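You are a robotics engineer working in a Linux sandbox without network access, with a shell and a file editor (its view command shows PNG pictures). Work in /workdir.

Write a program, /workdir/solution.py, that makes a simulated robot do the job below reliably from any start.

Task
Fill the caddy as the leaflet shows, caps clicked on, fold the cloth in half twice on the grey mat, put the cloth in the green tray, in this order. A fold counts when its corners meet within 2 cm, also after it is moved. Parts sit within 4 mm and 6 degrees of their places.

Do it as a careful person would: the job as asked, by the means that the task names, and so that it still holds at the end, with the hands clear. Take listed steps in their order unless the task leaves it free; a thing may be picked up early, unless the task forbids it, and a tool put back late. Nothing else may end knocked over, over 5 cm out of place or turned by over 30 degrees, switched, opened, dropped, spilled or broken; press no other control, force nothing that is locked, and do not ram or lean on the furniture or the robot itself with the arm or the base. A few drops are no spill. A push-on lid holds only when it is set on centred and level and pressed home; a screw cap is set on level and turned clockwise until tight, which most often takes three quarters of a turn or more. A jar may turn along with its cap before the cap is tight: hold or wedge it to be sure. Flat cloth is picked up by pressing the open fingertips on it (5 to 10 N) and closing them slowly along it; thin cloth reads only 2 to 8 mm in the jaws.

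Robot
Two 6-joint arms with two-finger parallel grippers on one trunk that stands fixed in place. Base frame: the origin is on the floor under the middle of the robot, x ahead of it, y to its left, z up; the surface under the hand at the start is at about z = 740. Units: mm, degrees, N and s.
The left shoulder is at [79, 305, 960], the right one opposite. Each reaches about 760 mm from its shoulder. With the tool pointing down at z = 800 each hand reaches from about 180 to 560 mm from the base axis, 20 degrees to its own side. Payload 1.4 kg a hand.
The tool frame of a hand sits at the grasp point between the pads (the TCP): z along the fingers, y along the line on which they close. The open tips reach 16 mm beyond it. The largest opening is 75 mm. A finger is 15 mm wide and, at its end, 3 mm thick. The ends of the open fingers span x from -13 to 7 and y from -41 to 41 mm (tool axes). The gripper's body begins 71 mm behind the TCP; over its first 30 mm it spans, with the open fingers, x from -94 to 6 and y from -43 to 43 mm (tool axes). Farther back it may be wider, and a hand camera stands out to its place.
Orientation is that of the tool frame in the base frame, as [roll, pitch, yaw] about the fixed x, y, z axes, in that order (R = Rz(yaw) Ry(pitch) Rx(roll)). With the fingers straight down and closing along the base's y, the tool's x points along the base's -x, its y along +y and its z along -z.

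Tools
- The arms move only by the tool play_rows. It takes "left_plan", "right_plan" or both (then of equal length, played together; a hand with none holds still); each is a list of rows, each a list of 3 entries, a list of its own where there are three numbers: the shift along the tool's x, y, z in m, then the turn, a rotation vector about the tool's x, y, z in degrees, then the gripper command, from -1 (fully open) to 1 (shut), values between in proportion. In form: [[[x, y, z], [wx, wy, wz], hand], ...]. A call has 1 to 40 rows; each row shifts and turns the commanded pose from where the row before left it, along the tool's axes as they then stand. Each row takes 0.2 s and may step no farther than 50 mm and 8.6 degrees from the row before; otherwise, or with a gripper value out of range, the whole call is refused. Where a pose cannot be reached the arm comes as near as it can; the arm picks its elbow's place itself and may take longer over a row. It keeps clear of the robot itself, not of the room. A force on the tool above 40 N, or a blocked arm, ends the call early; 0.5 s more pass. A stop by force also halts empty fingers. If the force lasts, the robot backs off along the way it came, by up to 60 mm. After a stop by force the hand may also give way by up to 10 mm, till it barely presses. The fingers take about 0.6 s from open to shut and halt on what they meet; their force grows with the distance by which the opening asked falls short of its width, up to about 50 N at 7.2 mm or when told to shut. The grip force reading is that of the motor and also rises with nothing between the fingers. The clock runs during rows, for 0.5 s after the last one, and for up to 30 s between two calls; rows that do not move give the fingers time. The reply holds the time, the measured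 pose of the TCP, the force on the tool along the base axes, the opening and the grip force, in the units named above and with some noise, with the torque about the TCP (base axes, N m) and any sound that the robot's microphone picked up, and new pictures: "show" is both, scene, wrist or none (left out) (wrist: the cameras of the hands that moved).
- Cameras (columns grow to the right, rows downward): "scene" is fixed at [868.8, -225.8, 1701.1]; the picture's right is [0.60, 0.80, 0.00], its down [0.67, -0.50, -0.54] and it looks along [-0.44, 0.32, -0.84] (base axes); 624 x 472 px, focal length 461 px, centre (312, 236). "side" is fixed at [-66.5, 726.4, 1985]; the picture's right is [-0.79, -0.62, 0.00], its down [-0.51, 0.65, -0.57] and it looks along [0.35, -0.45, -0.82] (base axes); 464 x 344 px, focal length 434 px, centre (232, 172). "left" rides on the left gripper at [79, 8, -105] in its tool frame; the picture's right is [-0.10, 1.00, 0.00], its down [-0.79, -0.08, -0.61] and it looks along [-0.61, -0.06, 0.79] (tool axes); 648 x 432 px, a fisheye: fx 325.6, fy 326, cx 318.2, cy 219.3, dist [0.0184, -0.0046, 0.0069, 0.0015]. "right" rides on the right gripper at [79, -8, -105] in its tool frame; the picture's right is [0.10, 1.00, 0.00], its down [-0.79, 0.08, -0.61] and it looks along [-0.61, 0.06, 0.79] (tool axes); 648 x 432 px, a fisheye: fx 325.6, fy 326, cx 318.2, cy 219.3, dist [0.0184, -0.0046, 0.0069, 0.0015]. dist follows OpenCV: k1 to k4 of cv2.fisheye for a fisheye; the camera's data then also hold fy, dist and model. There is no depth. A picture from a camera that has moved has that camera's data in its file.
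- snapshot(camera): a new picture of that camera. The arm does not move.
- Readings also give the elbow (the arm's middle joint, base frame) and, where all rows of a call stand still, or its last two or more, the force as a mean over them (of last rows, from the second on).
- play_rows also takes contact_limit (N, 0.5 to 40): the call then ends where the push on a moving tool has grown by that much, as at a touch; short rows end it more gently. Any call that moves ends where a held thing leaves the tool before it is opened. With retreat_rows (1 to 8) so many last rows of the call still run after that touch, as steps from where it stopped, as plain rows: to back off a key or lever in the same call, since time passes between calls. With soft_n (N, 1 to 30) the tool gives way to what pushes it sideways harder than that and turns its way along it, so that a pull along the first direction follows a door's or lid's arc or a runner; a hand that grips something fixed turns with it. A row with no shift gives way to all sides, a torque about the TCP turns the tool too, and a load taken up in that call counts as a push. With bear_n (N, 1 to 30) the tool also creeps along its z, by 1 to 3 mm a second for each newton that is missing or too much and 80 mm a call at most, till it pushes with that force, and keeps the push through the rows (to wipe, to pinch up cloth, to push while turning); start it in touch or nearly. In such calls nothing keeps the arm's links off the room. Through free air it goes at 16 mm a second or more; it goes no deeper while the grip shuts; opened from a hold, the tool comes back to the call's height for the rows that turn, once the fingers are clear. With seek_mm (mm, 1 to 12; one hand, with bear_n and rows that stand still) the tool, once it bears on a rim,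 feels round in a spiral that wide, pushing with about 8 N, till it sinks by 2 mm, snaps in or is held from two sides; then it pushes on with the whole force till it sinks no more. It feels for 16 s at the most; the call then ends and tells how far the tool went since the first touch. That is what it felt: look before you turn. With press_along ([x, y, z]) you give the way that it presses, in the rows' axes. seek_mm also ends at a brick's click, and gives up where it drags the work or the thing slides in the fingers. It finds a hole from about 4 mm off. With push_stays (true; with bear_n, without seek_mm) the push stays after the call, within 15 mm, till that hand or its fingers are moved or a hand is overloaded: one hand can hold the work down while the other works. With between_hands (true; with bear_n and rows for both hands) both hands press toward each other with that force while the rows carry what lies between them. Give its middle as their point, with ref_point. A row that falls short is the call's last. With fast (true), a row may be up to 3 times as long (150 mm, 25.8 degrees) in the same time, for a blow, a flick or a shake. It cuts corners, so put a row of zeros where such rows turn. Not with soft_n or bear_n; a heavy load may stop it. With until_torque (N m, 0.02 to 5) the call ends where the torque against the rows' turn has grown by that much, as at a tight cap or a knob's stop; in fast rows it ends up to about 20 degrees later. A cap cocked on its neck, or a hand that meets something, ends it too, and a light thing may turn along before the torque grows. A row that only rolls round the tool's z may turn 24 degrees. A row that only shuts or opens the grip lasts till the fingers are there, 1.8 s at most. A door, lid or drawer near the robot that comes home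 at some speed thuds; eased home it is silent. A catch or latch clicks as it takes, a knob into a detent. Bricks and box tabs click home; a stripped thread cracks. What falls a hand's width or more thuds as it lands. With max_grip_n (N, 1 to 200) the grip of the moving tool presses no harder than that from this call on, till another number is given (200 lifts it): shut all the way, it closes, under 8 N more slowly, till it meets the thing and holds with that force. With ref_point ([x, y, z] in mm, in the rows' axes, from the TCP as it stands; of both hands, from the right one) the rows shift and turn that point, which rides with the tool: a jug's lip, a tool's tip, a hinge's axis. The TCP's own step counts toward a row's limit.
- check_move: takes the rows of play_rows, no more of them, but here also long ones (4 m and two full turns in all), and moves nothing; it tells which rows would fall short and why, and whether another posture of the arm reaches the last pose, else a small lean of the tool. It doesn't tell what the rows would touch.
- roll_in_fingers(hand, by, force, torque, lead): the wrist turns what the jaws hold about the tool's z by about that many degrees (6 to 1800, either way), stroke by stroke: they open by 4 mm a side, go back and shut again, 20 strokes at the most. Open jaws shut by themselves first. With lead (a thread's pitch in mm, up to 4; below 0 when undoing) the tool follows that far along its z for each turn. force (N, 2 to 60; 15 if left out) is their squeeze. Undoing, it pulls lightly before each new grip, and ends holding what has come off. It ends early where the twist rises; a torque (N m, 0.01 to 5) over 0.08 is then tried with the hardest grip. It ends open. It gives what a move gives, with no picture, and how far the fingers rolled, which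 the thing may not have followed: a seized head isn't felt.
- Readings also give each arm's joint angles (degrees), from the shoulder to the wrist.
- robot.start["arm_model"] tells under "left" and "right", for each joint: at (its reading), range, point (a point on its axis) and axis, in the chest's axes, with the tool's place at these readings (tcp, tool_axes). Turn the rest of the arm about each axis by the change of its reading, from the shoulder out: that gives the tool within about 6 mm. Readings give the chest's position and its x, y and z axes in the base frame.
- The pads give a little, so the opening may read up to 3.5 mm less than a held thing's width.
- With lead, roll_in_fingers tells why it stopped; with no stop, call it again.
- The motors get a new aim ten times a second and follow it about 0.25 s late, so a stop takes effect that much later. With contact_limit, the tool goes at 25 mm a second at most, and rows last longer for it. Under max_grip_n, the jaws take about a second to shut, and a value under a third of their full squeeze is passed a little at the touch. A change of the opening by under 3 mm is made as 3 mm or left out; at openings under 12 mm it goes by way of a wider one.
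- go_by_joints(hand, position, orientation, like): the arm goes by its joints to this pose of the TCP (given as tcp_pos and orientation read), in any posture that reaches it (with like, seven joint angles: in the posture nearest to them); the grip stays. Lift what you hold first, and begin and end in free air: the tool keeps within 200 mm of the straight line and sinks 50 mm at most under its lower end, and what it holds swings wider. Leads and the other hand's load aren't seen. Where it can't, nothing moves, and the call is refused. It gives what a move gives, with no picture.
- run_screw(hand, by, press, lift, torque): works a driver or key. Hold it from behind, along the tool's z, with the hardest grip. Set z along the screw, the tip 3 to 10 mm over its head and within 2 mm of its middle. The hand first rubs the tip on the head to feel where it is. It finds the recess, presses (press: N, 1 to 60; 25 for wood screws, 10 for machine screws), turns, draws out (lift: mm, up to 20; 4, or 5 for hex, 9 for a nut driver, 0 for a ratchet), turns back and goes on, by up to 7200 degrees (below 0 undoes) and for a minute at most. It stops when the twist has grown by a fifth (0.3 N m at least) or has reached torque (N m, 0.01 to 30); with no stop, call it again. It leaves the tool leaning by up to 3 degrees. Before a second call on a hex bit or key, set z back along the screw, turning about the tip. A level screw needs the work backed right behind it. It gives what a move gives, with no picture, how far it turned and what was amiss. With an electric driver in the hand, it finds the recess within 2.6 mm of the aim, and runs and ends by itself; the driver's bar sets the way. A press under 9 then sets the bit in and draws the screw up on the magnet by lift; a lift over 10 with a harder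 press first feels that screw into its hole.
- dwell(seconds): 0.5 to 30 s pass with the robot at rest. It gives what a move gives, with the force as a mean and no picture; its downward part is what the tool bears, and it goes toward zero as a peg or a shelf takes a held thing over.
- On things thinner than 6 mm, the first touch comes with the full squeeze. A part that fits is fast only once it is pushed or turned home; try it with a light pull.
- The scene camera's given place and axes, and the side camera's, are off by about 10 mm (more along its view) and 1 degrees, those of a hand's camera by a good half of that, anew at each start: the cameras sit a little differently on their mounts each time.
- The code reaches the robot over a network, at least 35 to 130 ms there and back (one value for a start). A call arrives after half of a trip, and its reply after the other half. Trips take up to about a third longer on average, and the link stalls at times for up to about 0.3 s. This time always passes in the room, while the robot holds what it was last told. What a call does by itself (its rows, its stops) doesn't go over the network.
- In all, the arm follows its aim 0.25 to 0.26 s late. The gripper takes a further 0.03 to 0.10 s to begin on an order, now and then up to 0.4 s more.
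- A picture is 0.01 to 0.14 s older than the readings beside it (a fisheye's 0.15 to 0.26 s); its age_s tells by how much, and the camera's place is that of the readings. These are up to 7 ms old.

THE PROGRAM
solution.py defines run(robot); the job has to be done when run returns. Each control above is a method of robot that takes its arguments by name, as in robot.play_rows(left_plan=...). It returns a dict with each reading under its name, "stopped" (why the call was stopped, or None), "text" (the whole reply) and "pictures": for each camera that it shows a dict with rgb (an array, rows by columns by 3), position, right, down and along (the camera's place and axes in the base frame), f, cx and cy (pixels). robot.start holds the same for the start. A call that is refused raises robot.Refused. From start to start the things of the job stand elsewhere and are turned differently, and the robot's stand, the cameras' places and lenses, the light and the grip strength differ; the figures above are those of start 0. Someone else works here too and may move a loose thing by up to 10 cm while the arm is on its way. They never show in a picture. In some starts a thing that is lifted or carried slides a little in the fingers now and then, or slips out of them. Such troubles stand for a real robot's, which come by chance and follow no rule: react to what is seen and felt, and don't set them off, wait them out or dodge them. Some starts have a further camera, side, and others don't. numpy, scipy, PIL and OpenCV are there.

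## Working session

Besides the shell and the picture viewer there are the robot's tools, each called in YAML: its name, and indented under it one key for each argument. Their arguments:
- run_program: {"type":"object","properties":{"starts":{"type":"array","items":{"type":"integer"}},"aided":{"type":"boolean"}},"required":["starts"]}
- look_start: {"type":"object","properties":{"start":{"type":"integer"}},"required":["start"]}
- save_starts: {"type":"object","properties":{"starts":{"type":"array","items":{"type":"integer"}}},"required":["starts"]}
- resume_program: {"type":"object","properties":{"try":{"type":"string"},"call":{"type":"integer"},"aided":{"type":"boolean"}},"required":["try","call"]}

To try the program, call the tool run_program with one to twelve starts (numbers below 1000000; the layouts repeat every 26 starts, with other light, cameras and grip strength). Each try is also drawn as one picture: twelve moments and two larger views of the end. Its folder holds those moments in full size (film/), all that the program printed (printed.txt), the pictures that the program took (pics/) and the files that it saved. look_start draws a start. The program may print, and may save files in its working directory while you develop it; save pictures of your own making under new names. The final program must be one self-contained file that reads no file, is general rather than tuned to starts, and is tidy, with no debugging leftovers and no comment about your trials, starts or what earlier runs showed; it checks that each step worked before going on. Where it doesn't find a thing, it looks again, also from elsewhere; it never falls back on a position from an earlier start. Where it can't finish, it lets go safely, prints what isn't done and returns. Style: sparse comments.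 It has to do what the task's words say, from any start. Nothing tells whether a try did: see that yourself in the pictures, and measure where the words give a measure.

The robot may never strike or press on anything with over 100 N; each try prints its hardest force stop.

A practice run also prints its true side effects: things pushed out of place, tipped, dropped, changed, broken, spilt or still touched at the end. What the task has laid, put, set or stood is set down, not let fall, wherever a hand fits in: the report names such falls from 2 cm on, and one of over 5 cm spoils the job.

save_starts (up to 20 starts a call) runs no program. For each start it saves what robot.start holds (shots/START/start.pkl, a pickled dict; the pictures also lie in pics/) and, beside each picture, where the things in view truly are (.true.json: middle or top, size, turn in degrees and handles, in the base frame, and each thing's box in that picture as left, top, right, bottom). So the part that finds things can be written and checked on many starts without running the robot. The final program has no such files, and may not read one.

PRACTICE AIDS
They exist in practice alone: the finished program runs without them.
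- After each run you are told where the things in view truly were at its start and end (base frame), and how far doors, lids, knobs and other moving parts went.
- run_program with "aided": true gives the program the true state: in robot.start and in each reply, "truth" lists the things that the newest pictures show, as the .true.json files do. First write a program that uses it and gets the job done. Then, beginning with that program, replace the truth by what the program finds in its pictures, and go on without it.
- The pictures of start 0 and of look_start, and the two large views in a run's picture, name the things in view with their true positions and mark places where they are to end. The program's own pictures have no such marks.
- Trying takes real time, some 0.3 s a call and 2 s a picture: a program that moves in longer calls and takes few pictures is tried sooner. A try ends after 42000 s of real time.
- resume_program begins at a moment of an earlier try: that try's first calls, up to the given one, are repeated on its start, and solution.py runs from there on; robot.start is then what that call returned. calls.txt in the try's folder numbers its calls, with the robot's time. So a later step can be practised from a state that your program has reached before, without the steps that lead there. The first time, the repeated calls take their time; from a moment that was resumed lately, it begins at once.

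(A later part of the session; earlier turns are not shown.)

```bash
cd /workdir
cat > dev/st2.py <<'E'
def tow(start, heading, marks, length=115.):
    path, tail = [], start + length * heading
    for a, b in zip([start] + marks, marks):
        for p in np.linspace(a, b, int(norm(b - a) / 4) + 2)[1:]:
            heading = unit(tail - p); tail = p + length * heading; path.append((p, heading))
    return path
def run(robot):
    robot = Rec(robot)
    try:
        pick_variant(); b = restore(Folder, robot); b.tell('start'); a = b.right
        quad = b.quad(b.far[1] - 77 * (b.mat.R[:, 0] + b.mat.R[:, 1]), MAT + 6, SIDE / 2, SIDE / 2)
        axis = b.tray.pose.R[:, np.abs(b.tray.pose.R[0, :2]).argmax()]; ahead = unit(level(axis * np.sign(axis[0]), 0)); trail = np.cross(UP, ahead)
        edge, way = (quad[1] + quad[2]) / 2, np.cross(UP, unit(quad[2] - quad[1])); end = level(b.tray.pose.p) - 48 * trail - 8 * ahead
        pitch = b.posture(a, end + 14 * UP, trail, -1)[2]; h = K('h', 45); w = h + 10; L = K('lean', 4)
        T = b.posture(a, level(edge + way * (h - 10) / 2, MAT + w / 2 * np.radians(L) + K('lift', 1)), way, -1, [L], 0, pitch, w)[0]
        b.park(b.left); b.hover(a, T, w); b.scoop(a, T, way, K('force', 6), K('gap', 0)); b.tell('scooped', None, b.look(a)); g = level(a.grasp)
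        opts = [tow(g, way, [end + 175 * trail + d * ahead, end], K('len', 115)) for d in range(0, 50, 5)]
        path = min(opts, key=lambda p: abs(bearing(p[-1][1]) - bearing(trail))); log('heading error', bearing(path[-1][1]) - bearing(trail), 'pitch', pitch)
        vias = []
        for p, t in path[3::5] + path[-1:]:
            z = min(K('z', 43), 14 + .6 * norm(p - end), 10 + max(K('z', 43) - .25 * ((p - end) @ trail - 200), K('z0', 10)))
            vias.append(b.posture(a, p + z * UP, t, -1, pitch=pitch, width=5)[0])
        for part in np.array_split(np.arange(len(vias)), 4):
            b.carry({a: [vias[k] for k in part]}, 25); b.shot('tow'); b.tell('tow')
        b.carry({a: [vias[-1].shifted(-15 * trail)]}, 5, 40); b.tell('open')
        b.carry({a: [b.posture(a, b.tip(a) + 70 * UP, trail, -1, pitch=pitch)[0]]}); b.park(a); b.shot('end'); b.tell('end')
    except Exception: print(traceback.format_exc()[-300:]); log(traceback.format_exc())
E
python3 - <<'E'
from ed import *
sub('src/l_pinch.py',"def scoop(self, arm, tool, way, force=8.):","def scoop(self, arm, tool, way, force=8., gap=0.):")
sub('src/l_pinch.py',"K('rate', 6))), 0]","K('rate', 6))), gap]")
sub('src/l_pinch.py',"np.r_[widths[1:], 0], self","np.r_[widths[1:], gap], self")
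sub('src/l_pinch.py',"for width in widths[1:]] + [1.])","for width in widths[1:]] + [jaw(gap)])")
sub('src/l_pinch.py',"[1.] + [jaw(opening)","[arm.grip] + [jaw(opening)")
sub('src/l_pinch.py',"self.touch(arm, tool, 2 * way - force * UP)","self.touch(arm, tool, K('side', 2) * way - force * UP)")
E
echo "[dict(),dict(gap=6,h=36,side=3)]" > tmp/variants; echo 0 > tmp/variant; python3 build.py dbg cdbg st2
```

```text
(no output)
```

resume_program:
  try: "058_start3"
  call: 172
  aided: true

```text
start 3: the program ran to its end; ended at 396 s after 27 calls; force stops 0; side effects: none; picture: runs/065_start3/film.png
truly, at the start (base frame, mm): marker caddy middle [557.0, 248.0, 763.0], turned -171.0 degrees; black marker middle [373.0, 397.0, 755.0], turned -90.0 degrees; blue marker middle [373.0, 485.0, 755.0], turned -90.0 degrees; red marker middle [373.0, 355.0, 755.0], turned -90.0 degrees; green marker middle [373.0, 441.0, 755.0], turned -90.0 degrees; board eraser middle [669.0, 444.0, 755.0], turned 115.0 degrees; board spray bottle middle [512.0, 400.0, 798.0], turned -144.0 degrees; black marker cap middle [531.0, 483.0, 750.0], turned 92.0 degrees; blue marker cap middle [363.0, 272.0, 750.0], turned -70.0 degrees; red marker cap middle [464.0, 522.0, 750.0], turned -166.0 degrees; green marker cap middle [273.0, 469.0, 750.0], turned 80.0 degrees; cloth middle [473.0, -29.0, 744.0], its own corners [[293.0, 92.0, 743.0], [351.0, -208.0, 743.0], [652.0, -145.0, 743.0], [598.0, 139.0, 743.0]], 99% lying open; grey mat top [484.0, -5.0, 742.0], turned -90.0 degrees; tray top [680.0, -327.0, 744.0], turned -90.0 degrees
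truly, at the end (base frame, mm): marker caddy middle [557.0, 248.0, 763.0], turned -171.0 degrees; black marker middle [373.0, 397.0, 755.0], turned -90.0 degrees; blue marker middle [373.0, 485.0, 755.0], turned -90.0 degrees; red marker middle [373.0, 355.0, 755.0], turned -90.0 degrees; green marker middle [373.0, 441.0, 755.0], turned -90.0 degrees; board eraser middle [669.0, 444.0, 755.0], turned 115.0 degrees; board spray bottle middle [512.0, 400.0, 798.0], turned -144.0 degrees; black marker cap middle [531.0, 483.0, 750.0], turned 92.0 degrees; blue marker cap middle [363.0, 272.0, 750.0], turned -70.0 degrees; red marker cap middle [464.0, 522.0, 750.0], turned -166.0 degrees; green marker cap middle [273.0, 469.0, 750.0], turned 80.0 degrees; cloth middle [390.0, 56.0, 747.0], its own corners [[461.0, 124.0, 744.0], [452.0, 135.0, 744.0], [466.0, 128.0, 745.0], [459.0, 126.0, 743.0]], 26% lying open; grey mat top [484.0, -5.0, 742.0], turned -90.0 degrees; tray top [680.0, -327.0, 744.0], turned -90.0 degrees
```

resume_program:
  try: "058_start3"
  call: 172
  aided: true

```text
start 3: the program ran to its end; ended at 391 s after 27 calls; force stops 0; side effects: none; picture: runs/066_start3/film.png
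truly, at the start (base frame, mm): marker caddy middle [557.0, 248.0, 763.0], turned -171.0 degrees; black marker middle [373.0, 397.0, 755.0], turned -90.0 degrees; blue marker middle [373.0, 485.0, 755.0], turned -90.0 degrees; red marker middle [373.0, 355.0, 755.0], turned -90.0 degrees; green marker middle [373.0, 441.0, 755.0], turned -90.0 degrees; board eraser middle [669.0, 444.0, 755.0], turned 115.0 degrees; board spray bottle middle [512.0, 400.0, 798.0], turned -144.0 degrees; black marker cap middle [531.0, 483.0, 750.0], turned 92.0 degrees; blue marker cap middle [363.0, 272.0, 750.0], turned -70.0 degrees; red marker cap middle [464.0, 522.0, 750.0], turned -166.0 degrees; green marker cap middle [273.0, 469.0, 750.0], turned 80.0 degrees; cloth middle [473.0, -29.0, 744.0], its own corners [[293.0, 92.0, 743.0], [351.0, -208.0, 743.0], [652.0, -145.0, 743.0], [598.0, 139.0, 743.0]], 99% lying open; grey mat top [484.0, -5.0, 742.0], turned -90.0 degrees; tray top [680.0, -327.0, 744.0], turned -90.0 degrees
truly, at the end (base frame, mm): marker caddy middle [557.0, 248.0, 763.0], turned -171.0 degrees; black marker middle [373.0, 397.0, 755.0], turned -90.0 degrees; blue marker middle [373.0, 485.0, 755.0], turned -90.0 degrees; red marker middle [373.0, 355.0, 755.0], turned -90.0 degrees; green marker middle [373.0, 441.0, 755.0], turned -90.0 degrees; board eraser middle [669.0, 444.0, 755.0], turned 115.0 degrees; board spray bottle middle [512.0, 400.0, 798.0], turned -144.0 degrees; black marker cap middle [531.0, 483.0, 750.0], turned 92.0 degrees; blue marker cap middle [363.0, 272.0, 750.0], turned -70.0 degrees; red marker cap middle [464.0, 522.0, 750.0], turned -166.0 degrees; green marker cap middle [273.0, 469.0, 750.0], turned 80.0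 degrees; cloth middle [391.0, 54.0, 747.0], its own corners [[461.0, 124.0, 744.0], [453.0, 132.0, 744.0], [466.0, 124.0, 744.0], [459.0, 126.0, 743.0]], 26% lying open; grey mat top [484.0, -5.0, 742.0], turned -90.0 degrees; tray top [680.0, -327.0, 744.0], turned -90.0 degrees
```

```bash
cd /workdir && ./cs.sh 065; ./cs.sh 066; ./cv.sh 6 '065_start*/[sv]_*' '066_start*/[sv]_*'
```

```text
== runs/065_start3
VARIANT {}
start 172 2, -3, 2| -17, -1, 3| -12, -15, 5| SPREAD 20 top 27 72.0 39.8  sides [128. 156.1 134.4 146. ] pinch right tilt 31 z 4.1 8.6 -> 2.5 inner slid -11.6 opening 1.4
scooped 187 2, -2, 1| -7, 8, 0| 8, 1, 1| SPREAD 17 top 43 75.0 0.0 
heading error 1.409364282836691 pitch 30.0
tow 189 2, -2, 1| -7, 9, 1| 7, 2, 2| SPREAD 16 top 23 75.0 0.0 
tow 191 2, -2, 1| -7, 9, 1| 7, 2, 2| SPREAD 16 top 23 75.0 0.0 
tow 193 2, -2, 1| -7, 9, 1| 7, 2, 2| SPREAD 16 top 23 75.0 0.0 
tow 195 2, -2, 1| -7, 9, 1| 7, 2, 2| SPREAD 16 top 23 75.0 0.0 
open 196 2, -2, 1| -7, 9, 1| 7, 2, 2| SPREAD 16 top 23 75.0 40.0 
end UNSEEN
== runs/066_start3
VARIANT {'gap': 6, 'h': 36, 'side': 3}
start 172 2, -3, 2| -17, -1, 3| -12, -15, 5| SPREAD 20 top 27 72.0 39.8  sides [128. 156.1 134.5 144. ] pinch right tilt 31 z 4.5 9.2 -> 3.0 inner slid -4.0 opening 6.2
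scooped 187 2, -2, 1| -7, 7, 1| 7, 0, 1| SPREAD 16 top 43 75.0 6.2 
heading error 1.4323257354268293 pitch 30.0
tow 189 2, -2, 1| -6, 6, 1| 7, -2, 1| SPREAD 15 top 23 75.0 6.2 
tow 191 2, -2, 1| -6, 6, 1| 7, -2, 1| SPREAD 15 top 23 75.0 6.2 
tow 193 2, -2, 1| -6, 6, 1| 7, -2, 1| SPREAD 15 top 23 75.0 6.2 
tow 195 2, -2, 1| -6, 6, 1| 7, -2, 1| SPREAD 15 top 23 75.0 6.2 
open 196 2, -2, 1| -6, 6, 1| 7, -2, 1| SPREAD 15 top 23 75.0 39.8 
end UNSEEN
```

View /workdir/tmp/a.png

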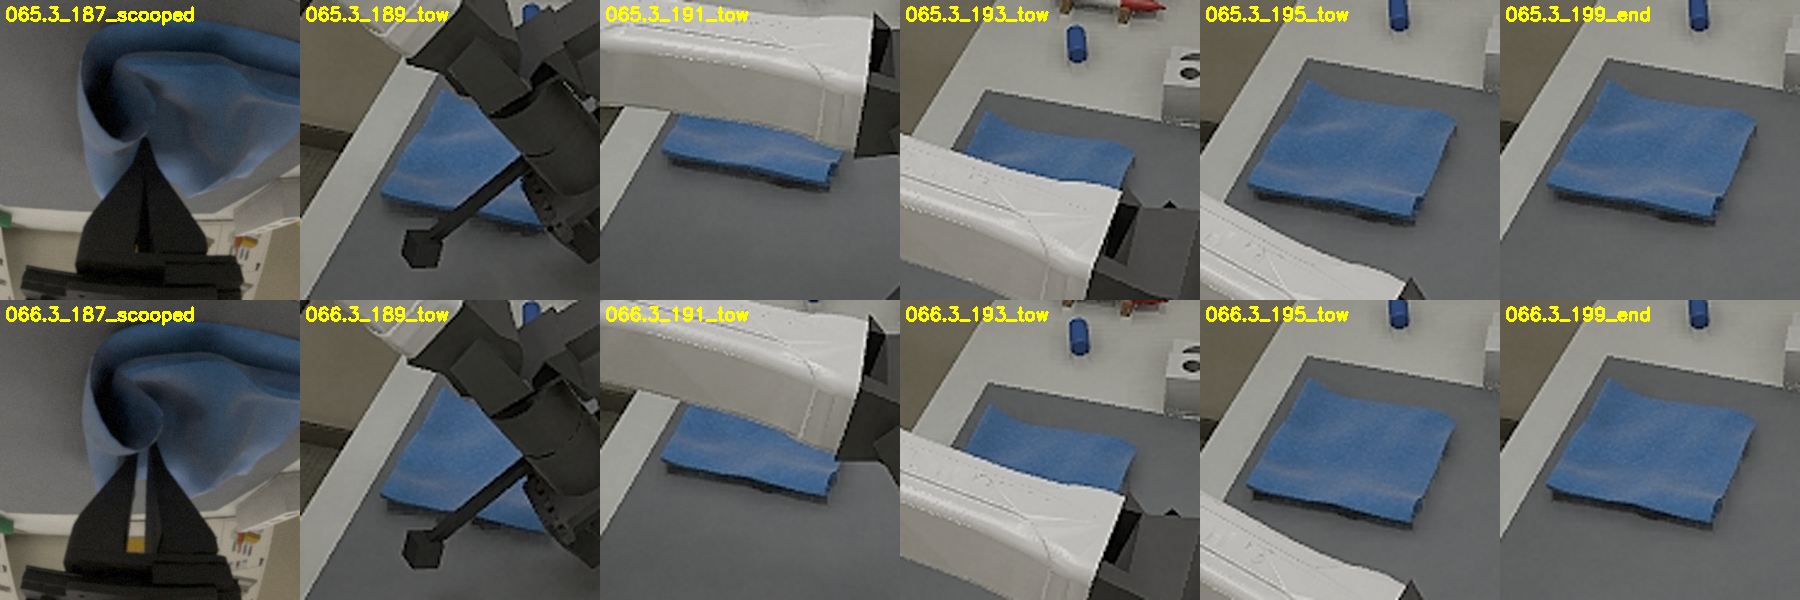

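```bash
cd /workdir && sed -n '/^class Map/,/^def [a-z]*(.*):$/p' src/*.py | head -50; sed -n '/^def consensus/,/^$/p' src/*.py; sed -n '/^def tint/,/^$/p' src/*.py; grep -n "cloth_outline" src/*.py
```

```text
class Map:
    """A grid over the table, for pictures as from straight above."""

    def __init__(self, x0, x1, y0, y1, step):
        self.step, self.corner = step, np.array([x0, y0], float)
        self.xy = np.stack(np.meshgrid(np.arange(x0, x1, step), np.arange(y0, y1, step), indexing='ij'), -1).astype(float)

    def spots(self, z):
        return np.dstack([self.xy, np.full(self.xy.shape[:2], z)])

    def layers(self, views, z):
        """Each view's colours at that height; NaN where it sees nothing."""
        layers = []
        for view in views:
            uv = view.pixels(self.spots(z))
            layers.append(np.where(sample(view.clear, uv)[..., None] > 0, sample(view.colour, uv), np.nan))
        return np.array(layers)

    def search(self, terms, yaws):
        """Best place and yaw of a pattern: terms pair an evidence map with a weight function of x and y."""
        best = np.full(self.xy.shape[:2], -np.inf, np.float32), np.zeros(self.xy.shape[:2])
        for yaw in yaws:
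            score = 0
            for evidence, radius, weight in terms:
                ticks = np.arange(-int(radius / self.step), int(radius / self.step) + 1) * self.step
                x, y = np.moveaxis(np.stack(np.meshgrid(ticks, ticks, indexing='ij'), -1) @ rot(2, yaw)[:2, :2], -1, 0)
                score = score + cv2.filter2D(np.float32(evidence), -1, np.float32(weight(x, y)), borderType=cv2.BORDER_CONSTANT)
            best[1][score > best[0]] = yaw
            np.maximum(best[0], score, out=best[0])
        return best

    def peaks(self, scores, yaws, count, apart):
        scores, found = scores.copy(), []
        for _ in range(count):
            i = np.unravel_index(scores.argmax(), scores.shape)
            found.append((float(scores[i]), *self.xy[i], yaws[i]))
            scores[norm(self.xy - self.xy[i]) < apart] = -np.inf
        return found


def share(region):
def consensus(values, quantile=.5, least=1):
    """A quantile over the views that see each spot; 0 where too few do."""
    count = np.sum(~np.isnan(values), 0)
    index = np.maximum(count - 1, 0) * quantile
    ordered = np.sort(values, 0)
    middle = sum(np.take_along_axis(ordered, f(index).astype(int)[None], 0)[0] for f in (np.floor, np.ceil)) / 2
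    return np.where(count >= least, middle, 0)
def match_features(views):
    """Points seen in three or more views: for each sighting its view, pixel, point and blur."""
    sift = cv2.SIFT_create(1500, contrastThreshold=.015, enable_precise_upscale=True)
    spots, sizes, looks = [], [], []
    for view in views:
        keys, look = sift.detectAndCompute(cv2.cvtColor(view.rgb, cv2.COLOR_RGB2GRAY), cv2.erode(view.clear, np.ones((9, 9))))
        spots.append(np.array([k.pt for k in keys]))
        sizes.append([k.size for k in keys])
        looks.append(np.sqrt(look / look.sum(1, keepdims=True)))
    rays = [view.lens.rays(uv) for view, uv in zip(views, spots)]
    first = np.cumsum([0] + [len(uv) for uv in spots])
    links = []
    for i, j in combinations(range(len(views)), 2):
        normals = unit(np.cross(views[i].pose.p - views[j].pose.p, rays[i] @ views[i].pose.R.T))
        likeness = (looks[i] @ looks[j].T) * (np.abs(normals @ views[j].pose.R @ rays[j].T) < .1)
        a, b = np.arange(len(likeness)), likeness.argmax(1)
        best, mutual = likeness[a, b], likeness.argmax(0)[b] == a
        likeness[a, b] = 0
        good = mutual & (1 - best < .55 * (1 - likeness.max(1)))
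        a, b = a[good], b[good]
        if len(a) >= 15:
            _, agree = cv2.findEssentialMat(rays[i][a, :2] / rays[i][a, 2:], rays[j][b, :2] / rays[j][b, 2:], np.eye(3), cv2.RANSAC, .99, .003)
            if agree is not None and agree.sum() >= 12:
                links.append(np.c_[a + first[i], b + first[j]][agree.ravel() > 0])
    if not links:
        raise Stuck('the pictures have nothing in common')
    links = np.concatenate(links)
    _, point = sparse.csgraph.connected_components(sparse.coo_matrix((np.ones(len(links)), links.T), shape=(first[-1],) * 2), False)
    keep = np.bincount(point)[point] >= 3
    shot = np.repeat(np.arange(len(views)), np.diff(first))
    return shot[keep], np.concatenate(spots)[keep], np.unique(point[keep], return_inverse=True)[1], .25 + .04 * np.concatenate(sizes)[keep]

def tint(colour, name):
    """How surely pixels have that colour, from 0 to 1; NaN stays."""
    if name == 'black':
        return np.clip((.48 - colour.max(-1)) * 7, 0, 1) * np.clip((.16 - np.ptp(colour, axis=-1)) * 15, 0, 1)
    if name == 'white':
        return np.clip((colour.min(-1) - .55) * 6, 0, 1) * np.clip((.2 - np.ptp(colour, axis=-1)) * 12, 0, 1)
    hsv = cv2.cvtColor(np.float32(np.nan_to_num(colour)).reshape(-1, 1, 3), cv2.COLOR_RGB2HSV).reshape(colour.shape)
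    hue, width = HUES[name]
    return np.clip(3.5 - 3 * np.abs(wrap(hsv[..., 0] - hue)) / width, 0, 1) * np.clip((hsv[..., 1] - .22) * 7, 0, 1) + 0 * colour[..., 0]

src/f_things.py:218:def cloth_outline(views, grid, z):
src/m_cloth.py:16:                corners = corners_of(cloth_outline(views, grid, z))
```

```bash
cd /workdir && python3 - <<'E'
from ed import *
block('src/f_things.py',"def cloth_outline","def area(",'''def cloth_outline(views, grid, z):
    """Points round the cloth as seen from above, if it lies at that height; and which of them border on the unseen."""
    layers = tint(grid.layers(views, z), 'cloth')
    blue = np.uint8(cv2.GaussianBlur(np.float32(consensus(layers, 1.)), (3, 3), 0) > .5)
    blue = cv2.morphologyEx(blue, cv2.MORPH_OPEN, np.ones((3, 3), np.uint8))
    contour = max(cv2.findContours(blue, cv2.RETR_EXTERNAL, cv2.CHAIN_APPROX_NONE)[0], key=cv2.contourArea, default=None)
    if contour is None or cv2.contourArea(contour) * grid.step ** 2 < 5000:
        raise Stuck('the cloth was not found')
    unseen = cv2.dilate(np.uint8(np.isnan(layers).all(0)), np.ones((5, 5), np.uint8))
    return grid.corner + grid.step * contour[:, 0, ::-1], unseen[contour[:, 0, 1], contour[:, 0, 0]] > 0


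''')
block('src/m_cloth.py',"    def quad(","    def take_corners",'''    def quad(self, centre, z, arms=None):
        """The corners of the cloth as it lies: near left, near right, far right, far left."""
        views, grid = [], Map(centre[0] - 350, centre[0] + 350, centre[1] - 350, centre[1] + 350, 2)
        for _ in range(6):
            with suppress(Stuck):
                views.append(self.gaze(centre, 270., arms=arms, unlike=views))
                self.crop(views[-1], centre, 'quad')  # dev
                outline, cut = cloth_outline(views, grid, z)
                if not cut.any():
                    corners = corners_of(outline)
                    log('   sides', len(views), norm(corners - np.roll(corners, -1, 0)))  # dev
                    return np.array([level(corner) for corner in np.roll(corners, -np.argmax(corners @ [-1, 1]), 0)])
                centre = level(outline[cut].mean(0))
        raise Stuck('the cloth was not found')

''')
sub('src/m_cloth.py',"self.quad(self.mat.p, MAT + 2, SIDE)","self.quad(self.mat.p, MAT + 2)")
sub('src/m_cloth.py',"MAT + 6, SIDE / 2, SIDE / 2)","MAT + 6)")
sub('dev/st2.py',"MAT + 6, SIDE / 2, SIDE / 2)","MAT + 6)")
sub('dev/st2.py',"b.tell('end')","b.tell('final')")
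E
echo "[dict(),dict(gap=6,h=40,side=3)]" > tmp/variants; echo 0 > tmp/variant; python3 build.py dbg cdbg st2
```

```text
(no output)
```

resume_program:
  try: "058_start3"
  call: 172
  aided: true

```text
start 3: the program ran to its end; ended at 394 s after 26 calls; force stops 0; side effects: none; picture: runs/067_start3/film.png
truly, at the start (base frame, mm): marker caddy middle [557.0, 248.0, 763.0], turned -171.0 degrees; black marker middle [373.0, 397.0, 755.0], turned -90.0 degrees; blue marker middle [373.0, 485.0, 755.0], turned -90.0 degrees; red marker middle [373.0, 355.0, 755.0], turned -90.0 degrees; green marker middle [373.0, 441.0, 755.0], turned -90.0 degrees; board eraser middle [669.0, 444.0, 755.0], turned 115.0 degrees; board spray bottle middle [512.0, 400.0, 798.0], turned -144.0 degrees; black marker cap middle [531.0, 483.0, 750.0], turned 92.0 degrees; blue marker cap middle [363.0, 272.0, 750.0], turned -70.0 degrees; red marker cap middle [464.0, 522.0, 750.0], turned -166.0 degrees; green marker cap middle [273.0, 469.0, 750.0], turned 80.0 degrees; cloth middle [473.0, -29.0, 744.0], its own corners [[293.0, 92.0, 743.0], [351.0, -208.0, 743.0], [652.0, -145.0, 743.0], [598.0, 139.0, 743.0]], 99% lying open; grey mat top [484.0, -5.0, 742.0], turned -90.0 degrees; tray top [680.0, -327.0, 744.0], turned -90.0 degrees
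truly, at the end (base frame, mm): marker caddy middle [557.0, 248.0, 763.0], turned -171.0 degrees; black marker middle [373.0, 397.0, 755.0], turned -90.0 degrees; blue marker middle [373.0, 485.0, 755.0], turned -90.0 degrees; red marker middle [373.0, 355.0, 755.0], turned -90.0 degrees; green marker middle [373.0, 441.0, 755.0], turned -90.0 degrees; board eraser middle [669.0, 444.0, 755.0], turned 115.0 degrees; board spray bottle middle [512.0, 400.0, 798.0], turned -144.0 degrees; black marker cap middle [531.0, 483.0, 750.0], turned 92.0 degrees; blue marker cap middle [363.0, 272.0, 750.0], turned -70.0 degrees; red marker cap middle [464.0, 522.0, 750.0], turned -166.0 degrees; green marker cap middle [273.0, 469.0, 750.0], turned 80.0 degrees; cloth middle [676.0, -328.0, 752.0], its own corners [[763.0, -270.0, 747.0], [744.0, -262.0, 748.0], [732.0, -286.0, 750.0], [758.0, -258.0, 745.0]], 25% lying open; grey mat top [484.0, -5.0, 742.0], turned -90.0 degrees; tray top [680.0, -327.0, 744.0], turned -90.0 degrees
```

resume_program:
  try: "058_start3"
  call: 172
  aided: true

```text
start 3: the program ran to its end; ended at 394 s after 28 calls; force stops 0; side effects: none; picture: runs/068_start3/film.png
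truly, at the start (base frame, mm): marker caddy middle [557.0, 248.0, 763.0], turned -171.0 degrees; black marker middle [373.0, 397.0, 755.0], turned -90.0 degrees; blue marker middle [373.0, 485.0, 755.0], turned -90.0 degrees; red marker middle [373.0, 355.0, 755.0], turned -90.0 degrees; green marker middle [373.0, 441.0, 755.0], turned -90.0 degrees; board eraser middle [669.0, 444.0, 755.0], turned 115.0 degrees; board spray bottle middle [512.0, 400.0, 798.0], turned -144.0 degrees; black marker cap middle [531.0, 483.0, 750.0], turned 92.0 degrees; blue marker cap middle [363.0, 272.0, 750.0], turned -70.0 degrees; red marker cap middle [464.0, 522.0, 750.0], turned -166.0 degrees; green marker cap middle [273.0, 469.0, 750.0], turned 80.0 degrees; cloth middle [473.0, -29.0, 744.0], its own corners [[293.0, 92.0, 743.0], [351.0, -208.0, 743.0], [652.0, -145.0, 743.0], [598.0, 139.0, 743.0]], 99% lying open; grey mat top [484.0, -5.0, 742.0], turned -90.0 degrees; tray top [680.0, -327.0, 744.0], turned -90.0 degrees
truly, at the end (base frame, mm): marker caddy middle [557.0, 248.0, 763.0], turned -171.0 degrees; black marker middle [373.0, 397.0, 755.0], turned -90.0 degrees; blue marker middle [373.0, 485.0, 755.0], turned -90.0 degrees; red marker middle [373.0, 355.0, 755.0], turned -90.0 degrees; green marker middle [373.0, 441.0, 755.0], turned -90.0 degrees; board eraser middle [669.0, 444.0, 755.0], turned 115.0 degrees; board spray bottle middle [512.0, 400.0, 798.0], turned -144.0 degrees; black marker cap middle [531.0, 483.0, 750.0], turned 92.0 degrees; blue marker cap middle [363.0, 272.0, 750.0], turned -70.0 degrees; red marker cap middle [464.0, 522.0, 750.0], turned -166.0 degrees; green marker cap middle [273.0, 469.0, 750.0], turned 80.0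 degrees; cloth middle [670.0, -324.0, 750.0], its own corners [[747.0, -254.0, 748.0], [731.0, -251.0, 749.0], [743.0, -273.0, 749.0], [738.0, -231.0, 745.0]], 27% lying open; grey mat top [484.0, -5.0, 742.0], turned -90.0 degrees; tray top [680.0, -327.0, 744.0], turned -90.0 degrees
```

```bash
cd /workdir && ./cs.sh 067; ./cs.sh 068; ./cv.sh 6 '067_start*/[sv]_*' '068_start*/[sv]_*'
```

```text
== runs/067_start3
VARIANT {}
start 172 2, -3, 2| -17, -1, 3| -12, -15, 5| SPREAD 20 top 27 72.0 39.8  sides 2 [170.3 148.3 146. 154. ] pinch right tilt 30 z -0.9 2.5 -> 1.7 inner slid -4.1 opening 6.7
scooped 186 2, -1, 2| -15, 3, 3| -29, -19, 5| SPREAD 36 top 39 75.0 3.4 
heading error 2.096477530672715 pitch 30.0
tow 188 12, -2, 2| -3, -8, 3| 1, -34, 5| SPREAD 34 top 61 75.0 3.4 
tow 190 11, 0, 2| -2, -9, 3| 2, -33, 5| SPREAD 34 top 76 75.0 3.4 
tow 192 11, -9, 2| -5, -9, 3| -17, -33, 5| SPREAD 37 top 83 75.0 3.4 
tow 194 5, -14, 2| -13, -6, 3| -24, -35, 5| SPREAD 43 top 51 75.0 3.4 
open 195 5, -12, 2| -14, -4, 3| -26, -28, 5| SPREAD 39 top 40 75.0 40.3 
final 198 5, -12, 2| -14, -4, 3| -26, -28, 5| SPREAD 39 top 40 75.0 40.3 
== runs/068_start3
VARIANT {'gap': 6, 'h': 40, 'side': 3}
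start 172 2, -3, 2| -17, -1, 3| -12, -15, 5| SPREAD 20 top 27 72.0 39.8  sides 2 [170.3 148.3 146. 154. ] pinch right tilt 30 z -0.8 2.9 -> 1.3 inner slid 5.0 opening 11.2
scooped 188 -1, 2, 2| -16, 5, 2| -9, -9, 3| SPREAD 17 top 35 75.0 11.2 
heading error 1.909354645020997 pitch 30.0
tow 190 20, -7, 2| 12, -13, 3| 28, -22, 3| SPREAD 36 top 58 75.0 11.2 
tow 192 21, -3, 2| 14, -12, 3| 33, -16, 3| SPREAD 37 top 67 75.0 11.2 
tow 194 18, -18, 3| 8, -21, 4| 23, -37, 2| SPREAD 44 top 73 75.0 11.2 
tow 196 9, -23, 3| -7, -21, 4| 5, -42, 3| SPREAD 42 top 48 75.0 11.2 
open 197 9, -23, 3| -7, -20, 4| 5, -42, 4| SPREAD 42 top 32 75.0 40.3 
final 200 9, -23, 3| -7, -20, 4| 5, -42, 4| SPREAD 42 top 32 75.0 40.3 
```

View /workdir/tmp/a.png

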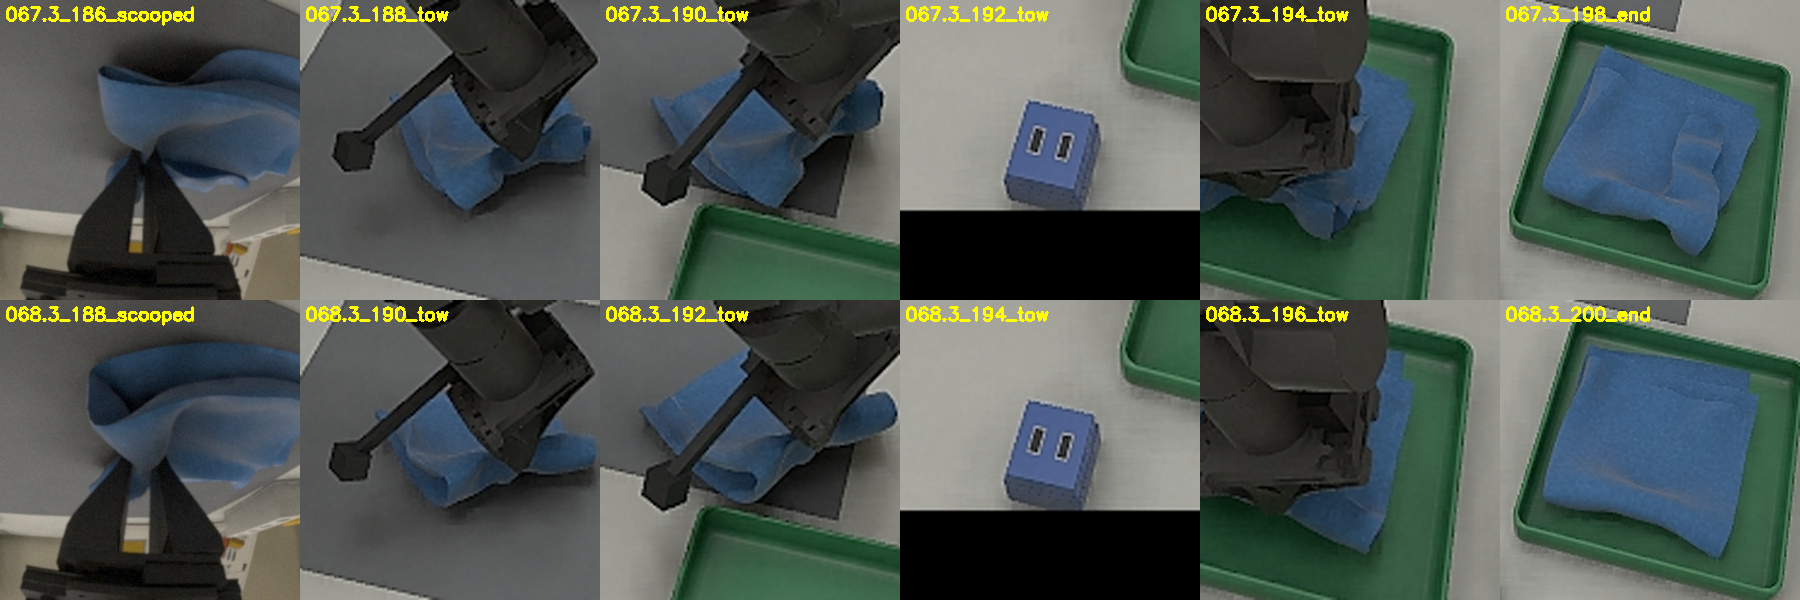

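```bash
cd /workdir
cat > dev/st1.py <<'E'
def run(robot):
    robot = Rec(robot)
    try:
        pick_variant(); b = restore(Folder, robot); b.tell('start'); a = getattr(b, K('arm', 'left')); b.park(b.other(a))
        for k, P in enumerate(K('cycles', [])):
            P = {**dict(h=45, out=8, dz=6, force=3, side=1.5, gap=5, turn=45, inset=12, drop=22), **K('base', {}), **P}; _K['side'] = P['side']
            C = b.corners(); t = robot.truth['cloth']; m = robot.truth['grey mat']['top']; mid = (b.mat * flat(m[0], m[1], MAT).inv()).carry(np.array([t['centre']], float))[0]
            dia = unit(level(mid - C.mean(0), 0)); way = rot(2, P['turn']) @ dia; lat = rot(2, -P['turn']) @ dia; c = level(C.mean(0)); w = P['h'] + P['out']
            edge = c + way * ((C - c) @ way).min() + (lat * (((C - c) @ lat).max() + P['inset']) if P['turn'] else 0)
            spot = level(edge + way * (P['h'] - P['out']) / 2, MAT + P['dz'] / 2); opts = []
            for facing in (-1, 1):
                with suppress(Stuck):
                    T, _, pitch = b.posture(a, spot, way, facing, [np.degrees(P['dz'] / w)], width=w, also=[40 * UP, way * w / 2]); opts.append((abs(pitch) + abs(a.joints(T)[5]) / 10, facing, T))
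            _, facing, T = min(opts, key=lambda o: o[0]); log(K('cycles', [])[k])
            b.hover(a, T, w); b.scoop(a, T, way, P['force'], P['gap']); T = a.tool()
            b.carry({a: [T.shifted(40 * UP + 8 * way)]}); v = b.look(a); log('      z', (b.corners()[:, 2] - MAT).round()); b.tell('lifted', None, v)
            b.carry({a: [T.shifted(P['drop'] * UP + 2 * way)]}); b.carry({a: [a.tool().shifted(-15 * way)]}, 5, 45); b.carry({a: [a.tool().shifted(35 * UP)]}); b.tell('released', None, b.look(a))
    except Exception: print(traceback.format_exc()[-300:]); log(traceback.format_exc())
E
echo "[dict(cycles=[dict(),dict(turn=-45),dict(),dict(turn=-45),dict(turn=0,h=55)]),dict(base=dict(force=5,side=3.5,dz=5,gap=4),cycles=[dict(turn=-45),dict(),dict(turn=-45,h=36),dict(h=36),dict(turn=0,h=55)])]" > tmp/variants; echo 0 > tmp/variant; python3 build.py dbg cdbg st1
```

```text
(no output)
```

resume_program:
  try: "058_start3"
  call: 172
  aided: true

```text
start 3: the program ran to its end; ended at 446 s after 72 calls; force stops 0; side effects: none; picture: runs/069_start3/film.png
truly, at the start (base frame, mm): marker caddy middle [557.0, 248.0, 763.0], turned -171.0 degrees; black marker middle [373.0, 397.0, 755.0], turned -90.0 degrees; blue marker middle [373.0, 485.0, 755.0], turned -90.0 degrees; red marker middle [373.0, 355.0, 755.0], turned -90.0 degrees; green marker middle [373.0, 441.0, 755.0], turned -90.0 degrees; board eraser middle [669.0, 444.0, 755.0], turned 115.0 degrees; board spray bottle middle [512.0, 400.0, 798.0], turned -144.0 degrees; black marker cap middle [531.0, 483.0, 750.0], turned 92.0 degrees; blue marker cap middle [363.0, 272.0, 750.0], turned -70.0 degrees; red marker cap middle [464.0, 522.0, 750.0], turned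 -166.0 degrees; green marker cap middle [273.0, 469.0, 750.0], turned 80.0 degrees; cloth middle [473.0, -29.0, 744.0], its own corners [[293.0, 92.0, 743.0], [351.0, -208.0, 743.0], [652.0, -145.0, 743.0], [598.0, 139.0, 743.0]], 99% lying open; grey mat top [484.0, -5.0, 742.0], turned -90.0 degrees; tray top [680.0, -327.0, 744.0], turned -90.0 degrees
truly, at the end (base frame, mm): marker caddy middle [557.0, 248.0, 763.0], turned -171.0 degrees; black marker middle [373.0, 397.0, 755.0], turned -90.0 degrees; blue marker middle [373.0, 485.0, 755.0], turned -90.0 degrees; red marker middle [373.0, 355.0, 755.0], turned -90.0 degrees; green marker middle [373.0, 441.0, 755.0], turned -90.0 degrees; board eraser middle [669.0, 444.0, 755.0], turned 115.0 degrees; board spray bottle middle [512.0, 400.0, 798.0], turned -144.0 degrees; black marker cap middle [531.0, 483.0, 750.0], turned 92.0 degrees; blue marker cap middle [363.0, 272.0, 750.0], turned -70.0 degrees; red marker cap middle [464.0, 522.0, 750.0], turned -166.0 degrees; green marker cap middle [273.0, 469.0, 750.0], turned 80.0 degrees; cloth middle [389.0, 61.0, 750.0], its own corners [[441.0, 129.0, 750.0], [433.0, 142.0, 752.0], [457.0, 115.0, 743.0], [452.0, 119.0, 743.0]], 25% lying open; grey mat top [484.0, -5.0, 742.0], turned -90.0 degrees; tray top [680.0, -327.0, 744.0], turned -90.0 degrees; leaflet middle [841.0, 159.0, 873.0], turned -94.0 degrees
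```

resume_program:
  try: "058_start3"
  call: 172
  aided: true

```text
start 3: the program ran to its end; ended at 447 s after 74 calls; force stops 0; side effects: none; picture: runs/070_start3/film.png
truly, at the start (base frame, mm): marker caddy middle [557.0, 248.0, 763.0], turned -171.0 degrees; black marker middle [373.0, 397.0, 755.0], turned -90.0 degrees; blue marker middle [373.0, 485.0, 755.0], turned -90.0 degrees; red marker middle [373.0, 355.0, 755.0], turned -90.0 degrees; green marker middle [373.0, 441.0, 755.0], turned -90.0 degrees; board eraser middle [669.0, 444.0, 755.0], turned 115.0 degrees; board spray bottle middle [512.0, 400.0, 798.0], turned -144.0 degrees; black marker cap middle [531.0, 483.0, 750.0], turned 92.0 degrees; blue marker cap middle [363.0, 272.0, 750.0], turned -70.0 degrees; red marker cap middle [464.0, 522.0, 750.0], turned -166.0 degrees; green marker cap middle [273.0, 469.0, 750.0], turned 80.0 degrees; cloth middle [473.0, -29.0, 744.0], its own corners [[293.0, 92.0, 743.0], [351.0, -208.0, 743.0], [652.0, -145.0, 743.0], [598.0, 139.0, 743.0]], 99% lying open; grey mat top [484.0, -5.0, 742.0], turned -90.0 degrees; tray top [680.0, -327.0, 744.0], turned -90.0 degrees
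truly, at the end (base frame, mm): marker caddy middle [557.0, 248.0, 763.0], turned -171.0 degrees; black marker middle [373.0, 397.0, 755.0], turned -90.0 degrees; blue marker middle [373.0, 485.0, 755.0], turned -90.0 degrees; red marker middle [373.0, 355.0, 755.0], turned -90.0 degrees; green marker middle [373.0, 441.0, 755.0], turned -90.0 degrees; board eraser middle [669.0, 444.0, 755.0], turned 115.0 degrees; board spray bottle middle [512.0, 400.0, 798.0], turned -144.0 degrees; black marker cap middle [531.0, 483.0, 750.0], turned 92.0 degrees; blue marker cap middle [363.0, 272.0, 750.0], turned -70.0 degrees; red marker cap middle [464.0, 522.0, 750.0], turned -166.0 degrees; green marker cap middle [273.0, 469.0, 750.0], turned 80.0 degrees; cloth middle [401.0, 48.0, 749.0], its own corners [[468.0, 116.0, 763.0], [441.0, 124.0, 747.0], [437.0, 120.0, 762.0], [460.0, 110.0, 743.0]], 26% lying open; grey mat top [484.0, -5.0, 742.0], turned -90.0 degrees; tray top [680.0, -327.0, 744.0], turned -90.0 degrees; leaflet middle [841.0, 159.0, 873.0], turned -94.0 degrees
```

```bash
cd /workdir && ./cs.sh 069 | grep -v VARI; ./cs.sh 070 | grep -v VARI; ./cv.sh 5 '069_start*/v_*lifted*' '069_start*/v_*rel*' '070_start*/v_*lifted*' '070_start*/v_*rel*'
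```

```text
== runs/069_start3
start 172 2, -3, 2| -17, -1, 3| -12, -15, 5| SPREAD 20 top 27 72.0 39.8 
{} pinch left tilt 6 z -0.6 5.2 -> 5.2 inner slid -5.4 opening 5.0
 z [58. 49. 63. 40.]
lifted 182 -22, -5, 18| -17, -5, 9| -23, -5, 23| SPREAD 33 top 63 5.0 39.8 
released 186 5, -6, 14| -13, 4, 11| -1, -8, 13| SPREAD 21 top 32 44.8 39.8 
{'turn': -45} pinch left tilt 10 z -0.2 6.9 -> 11.5 inner slid 0.6 opening 4.8
 z [14. 61. 59. 1.]
lifted 198 -4, 2, 13| -44, -1, 60| -44, -16, 58| SPREAD 75 top 76 4.8 39.8 
released 202 -3, 1, 12| -15, 10, 3| -25, -15, 8| SPREAD 30 top 27 45.1 39.8 
{} pinch left tilt 8 z -0.5 5.8 -> 9.5 inner slid -0.1 opening 4.8
 z [45. 63. 60. 50.]
lifted 211 10, -9, -5| -11, -10, 13| -2, -13, 10| SPREAD 28 top 103 4.8 39.8 
released 215 10, -12, 11| -6, 1, 16| 11, -16, 6| SPREAD 26 top 44 44.5 39.8 
{'turn': -45} pinch left tilt 10 z -0.5 6.6 -> 4.5 inner slid -2.5 opening 3.9
 z [53. 57. 48. 1.]
lifted 226 -41, -6, 52| -39, 15, 56| -41, -13, 47| SPREAD 70 top 66 5.0 39.8 
released 230 -7, 3, 10| -9, 18, 12| -4, -10, 2| SPREAD 30 top 36 45.4 39.8 
{'turn': 0, 'h': 55} pinch left tilt 7 z -0.5 6.0 -> 3.0 inner slid 2.0 opening 5.3
 z [60. 78. 57. 50.]
lifted 240 -7, 10, 10| -17, 7, 28| 7, -5, 7| SPREAD 34 top 78 5.3 39.8 
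released 244 -11, 10, 7| -19, 23, 9| 5, -4, 0| SPREAD 37 top 42 44.8 39.8 
== runs/070_start3
start 172 2, -3, 2| -17, -1, 3| -12, -15, 5| SPREAD 20 top 27 72.0 39.8 
{'turn': -45} pinch left tilt 10 z -1.1 4.6 -> 4.8 inner slid 8.1 opening 6.4
 z [54. 59. 85. 6.]
lifted 182 -44, -16, 48| -58, -6, 53| -39, -24, 79| SPREAD 91 top 85 4.2 39.8 
released 186 -24, -10, 34| -36, 3, 22| -34, -31, 57| SPREAD 73 top 66 44.2 39.8 
{} pinch left tilt 8 z -0.4 5.2 -> 5.3 inner slid 2.7 opening 3.6
 z [60. 46. 75. 3.]
lifted 197 14, -59, 57| -6, -52, 43| -10, -52, 72| SPREAD 89 top 75 4.2 39.8 
released 201 20, -26, 29| -4, -10, 20| -9, -43, 53| SPREAD 69 top 54 45.1 39.8 
{'turn': -45, 'h': 36} pinch left tilt 10 z -0.7 6.1 -> 4.0 inner slid -1.4 opening 5.9
 z [77. 58. 57. 44.]
lifted 211 -13, -14, 33| -18, -4, 14| -26, -18, 13| SPREAD 38 top 77 5.6 39.8 
released 215 3, -3, 20| -18, 6, 3| -26, -7, 21| SPREAD 34 top 35 44.5 39.8 
{'h': 36} pinch left tilt 10 z -0.7 4.8 -> 8.1 inner slid 8.1 opening 4.2
 z [65. 77. 69. 60.]
lifted 226 2, -15, 5| -20, -1, 17| -13, -4, 9| SPREAD 29 top 77 4.2 39.8 
released 230 6, -8, 7| -23, 2, 7| -19, -10, 15| SPREAD 31 top 30 44.5 39.8 
{'turn': 0, 'h': 55} pinch left tilt 8 z -0.5 5.5 -> 2.3 inner slid 8.1 opening 5.6
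 z [52. 54. 65. 44.]
lifted 242 7, -7, 8| -7, 12, 10| -14, 15, 21| SPREAD 33 top 70 5.3 39.8 
released 246 8, 6, 20| -19, 14, 4| -23, 10, 19| SPREAD 32 top 28 45.4 39.8 
```

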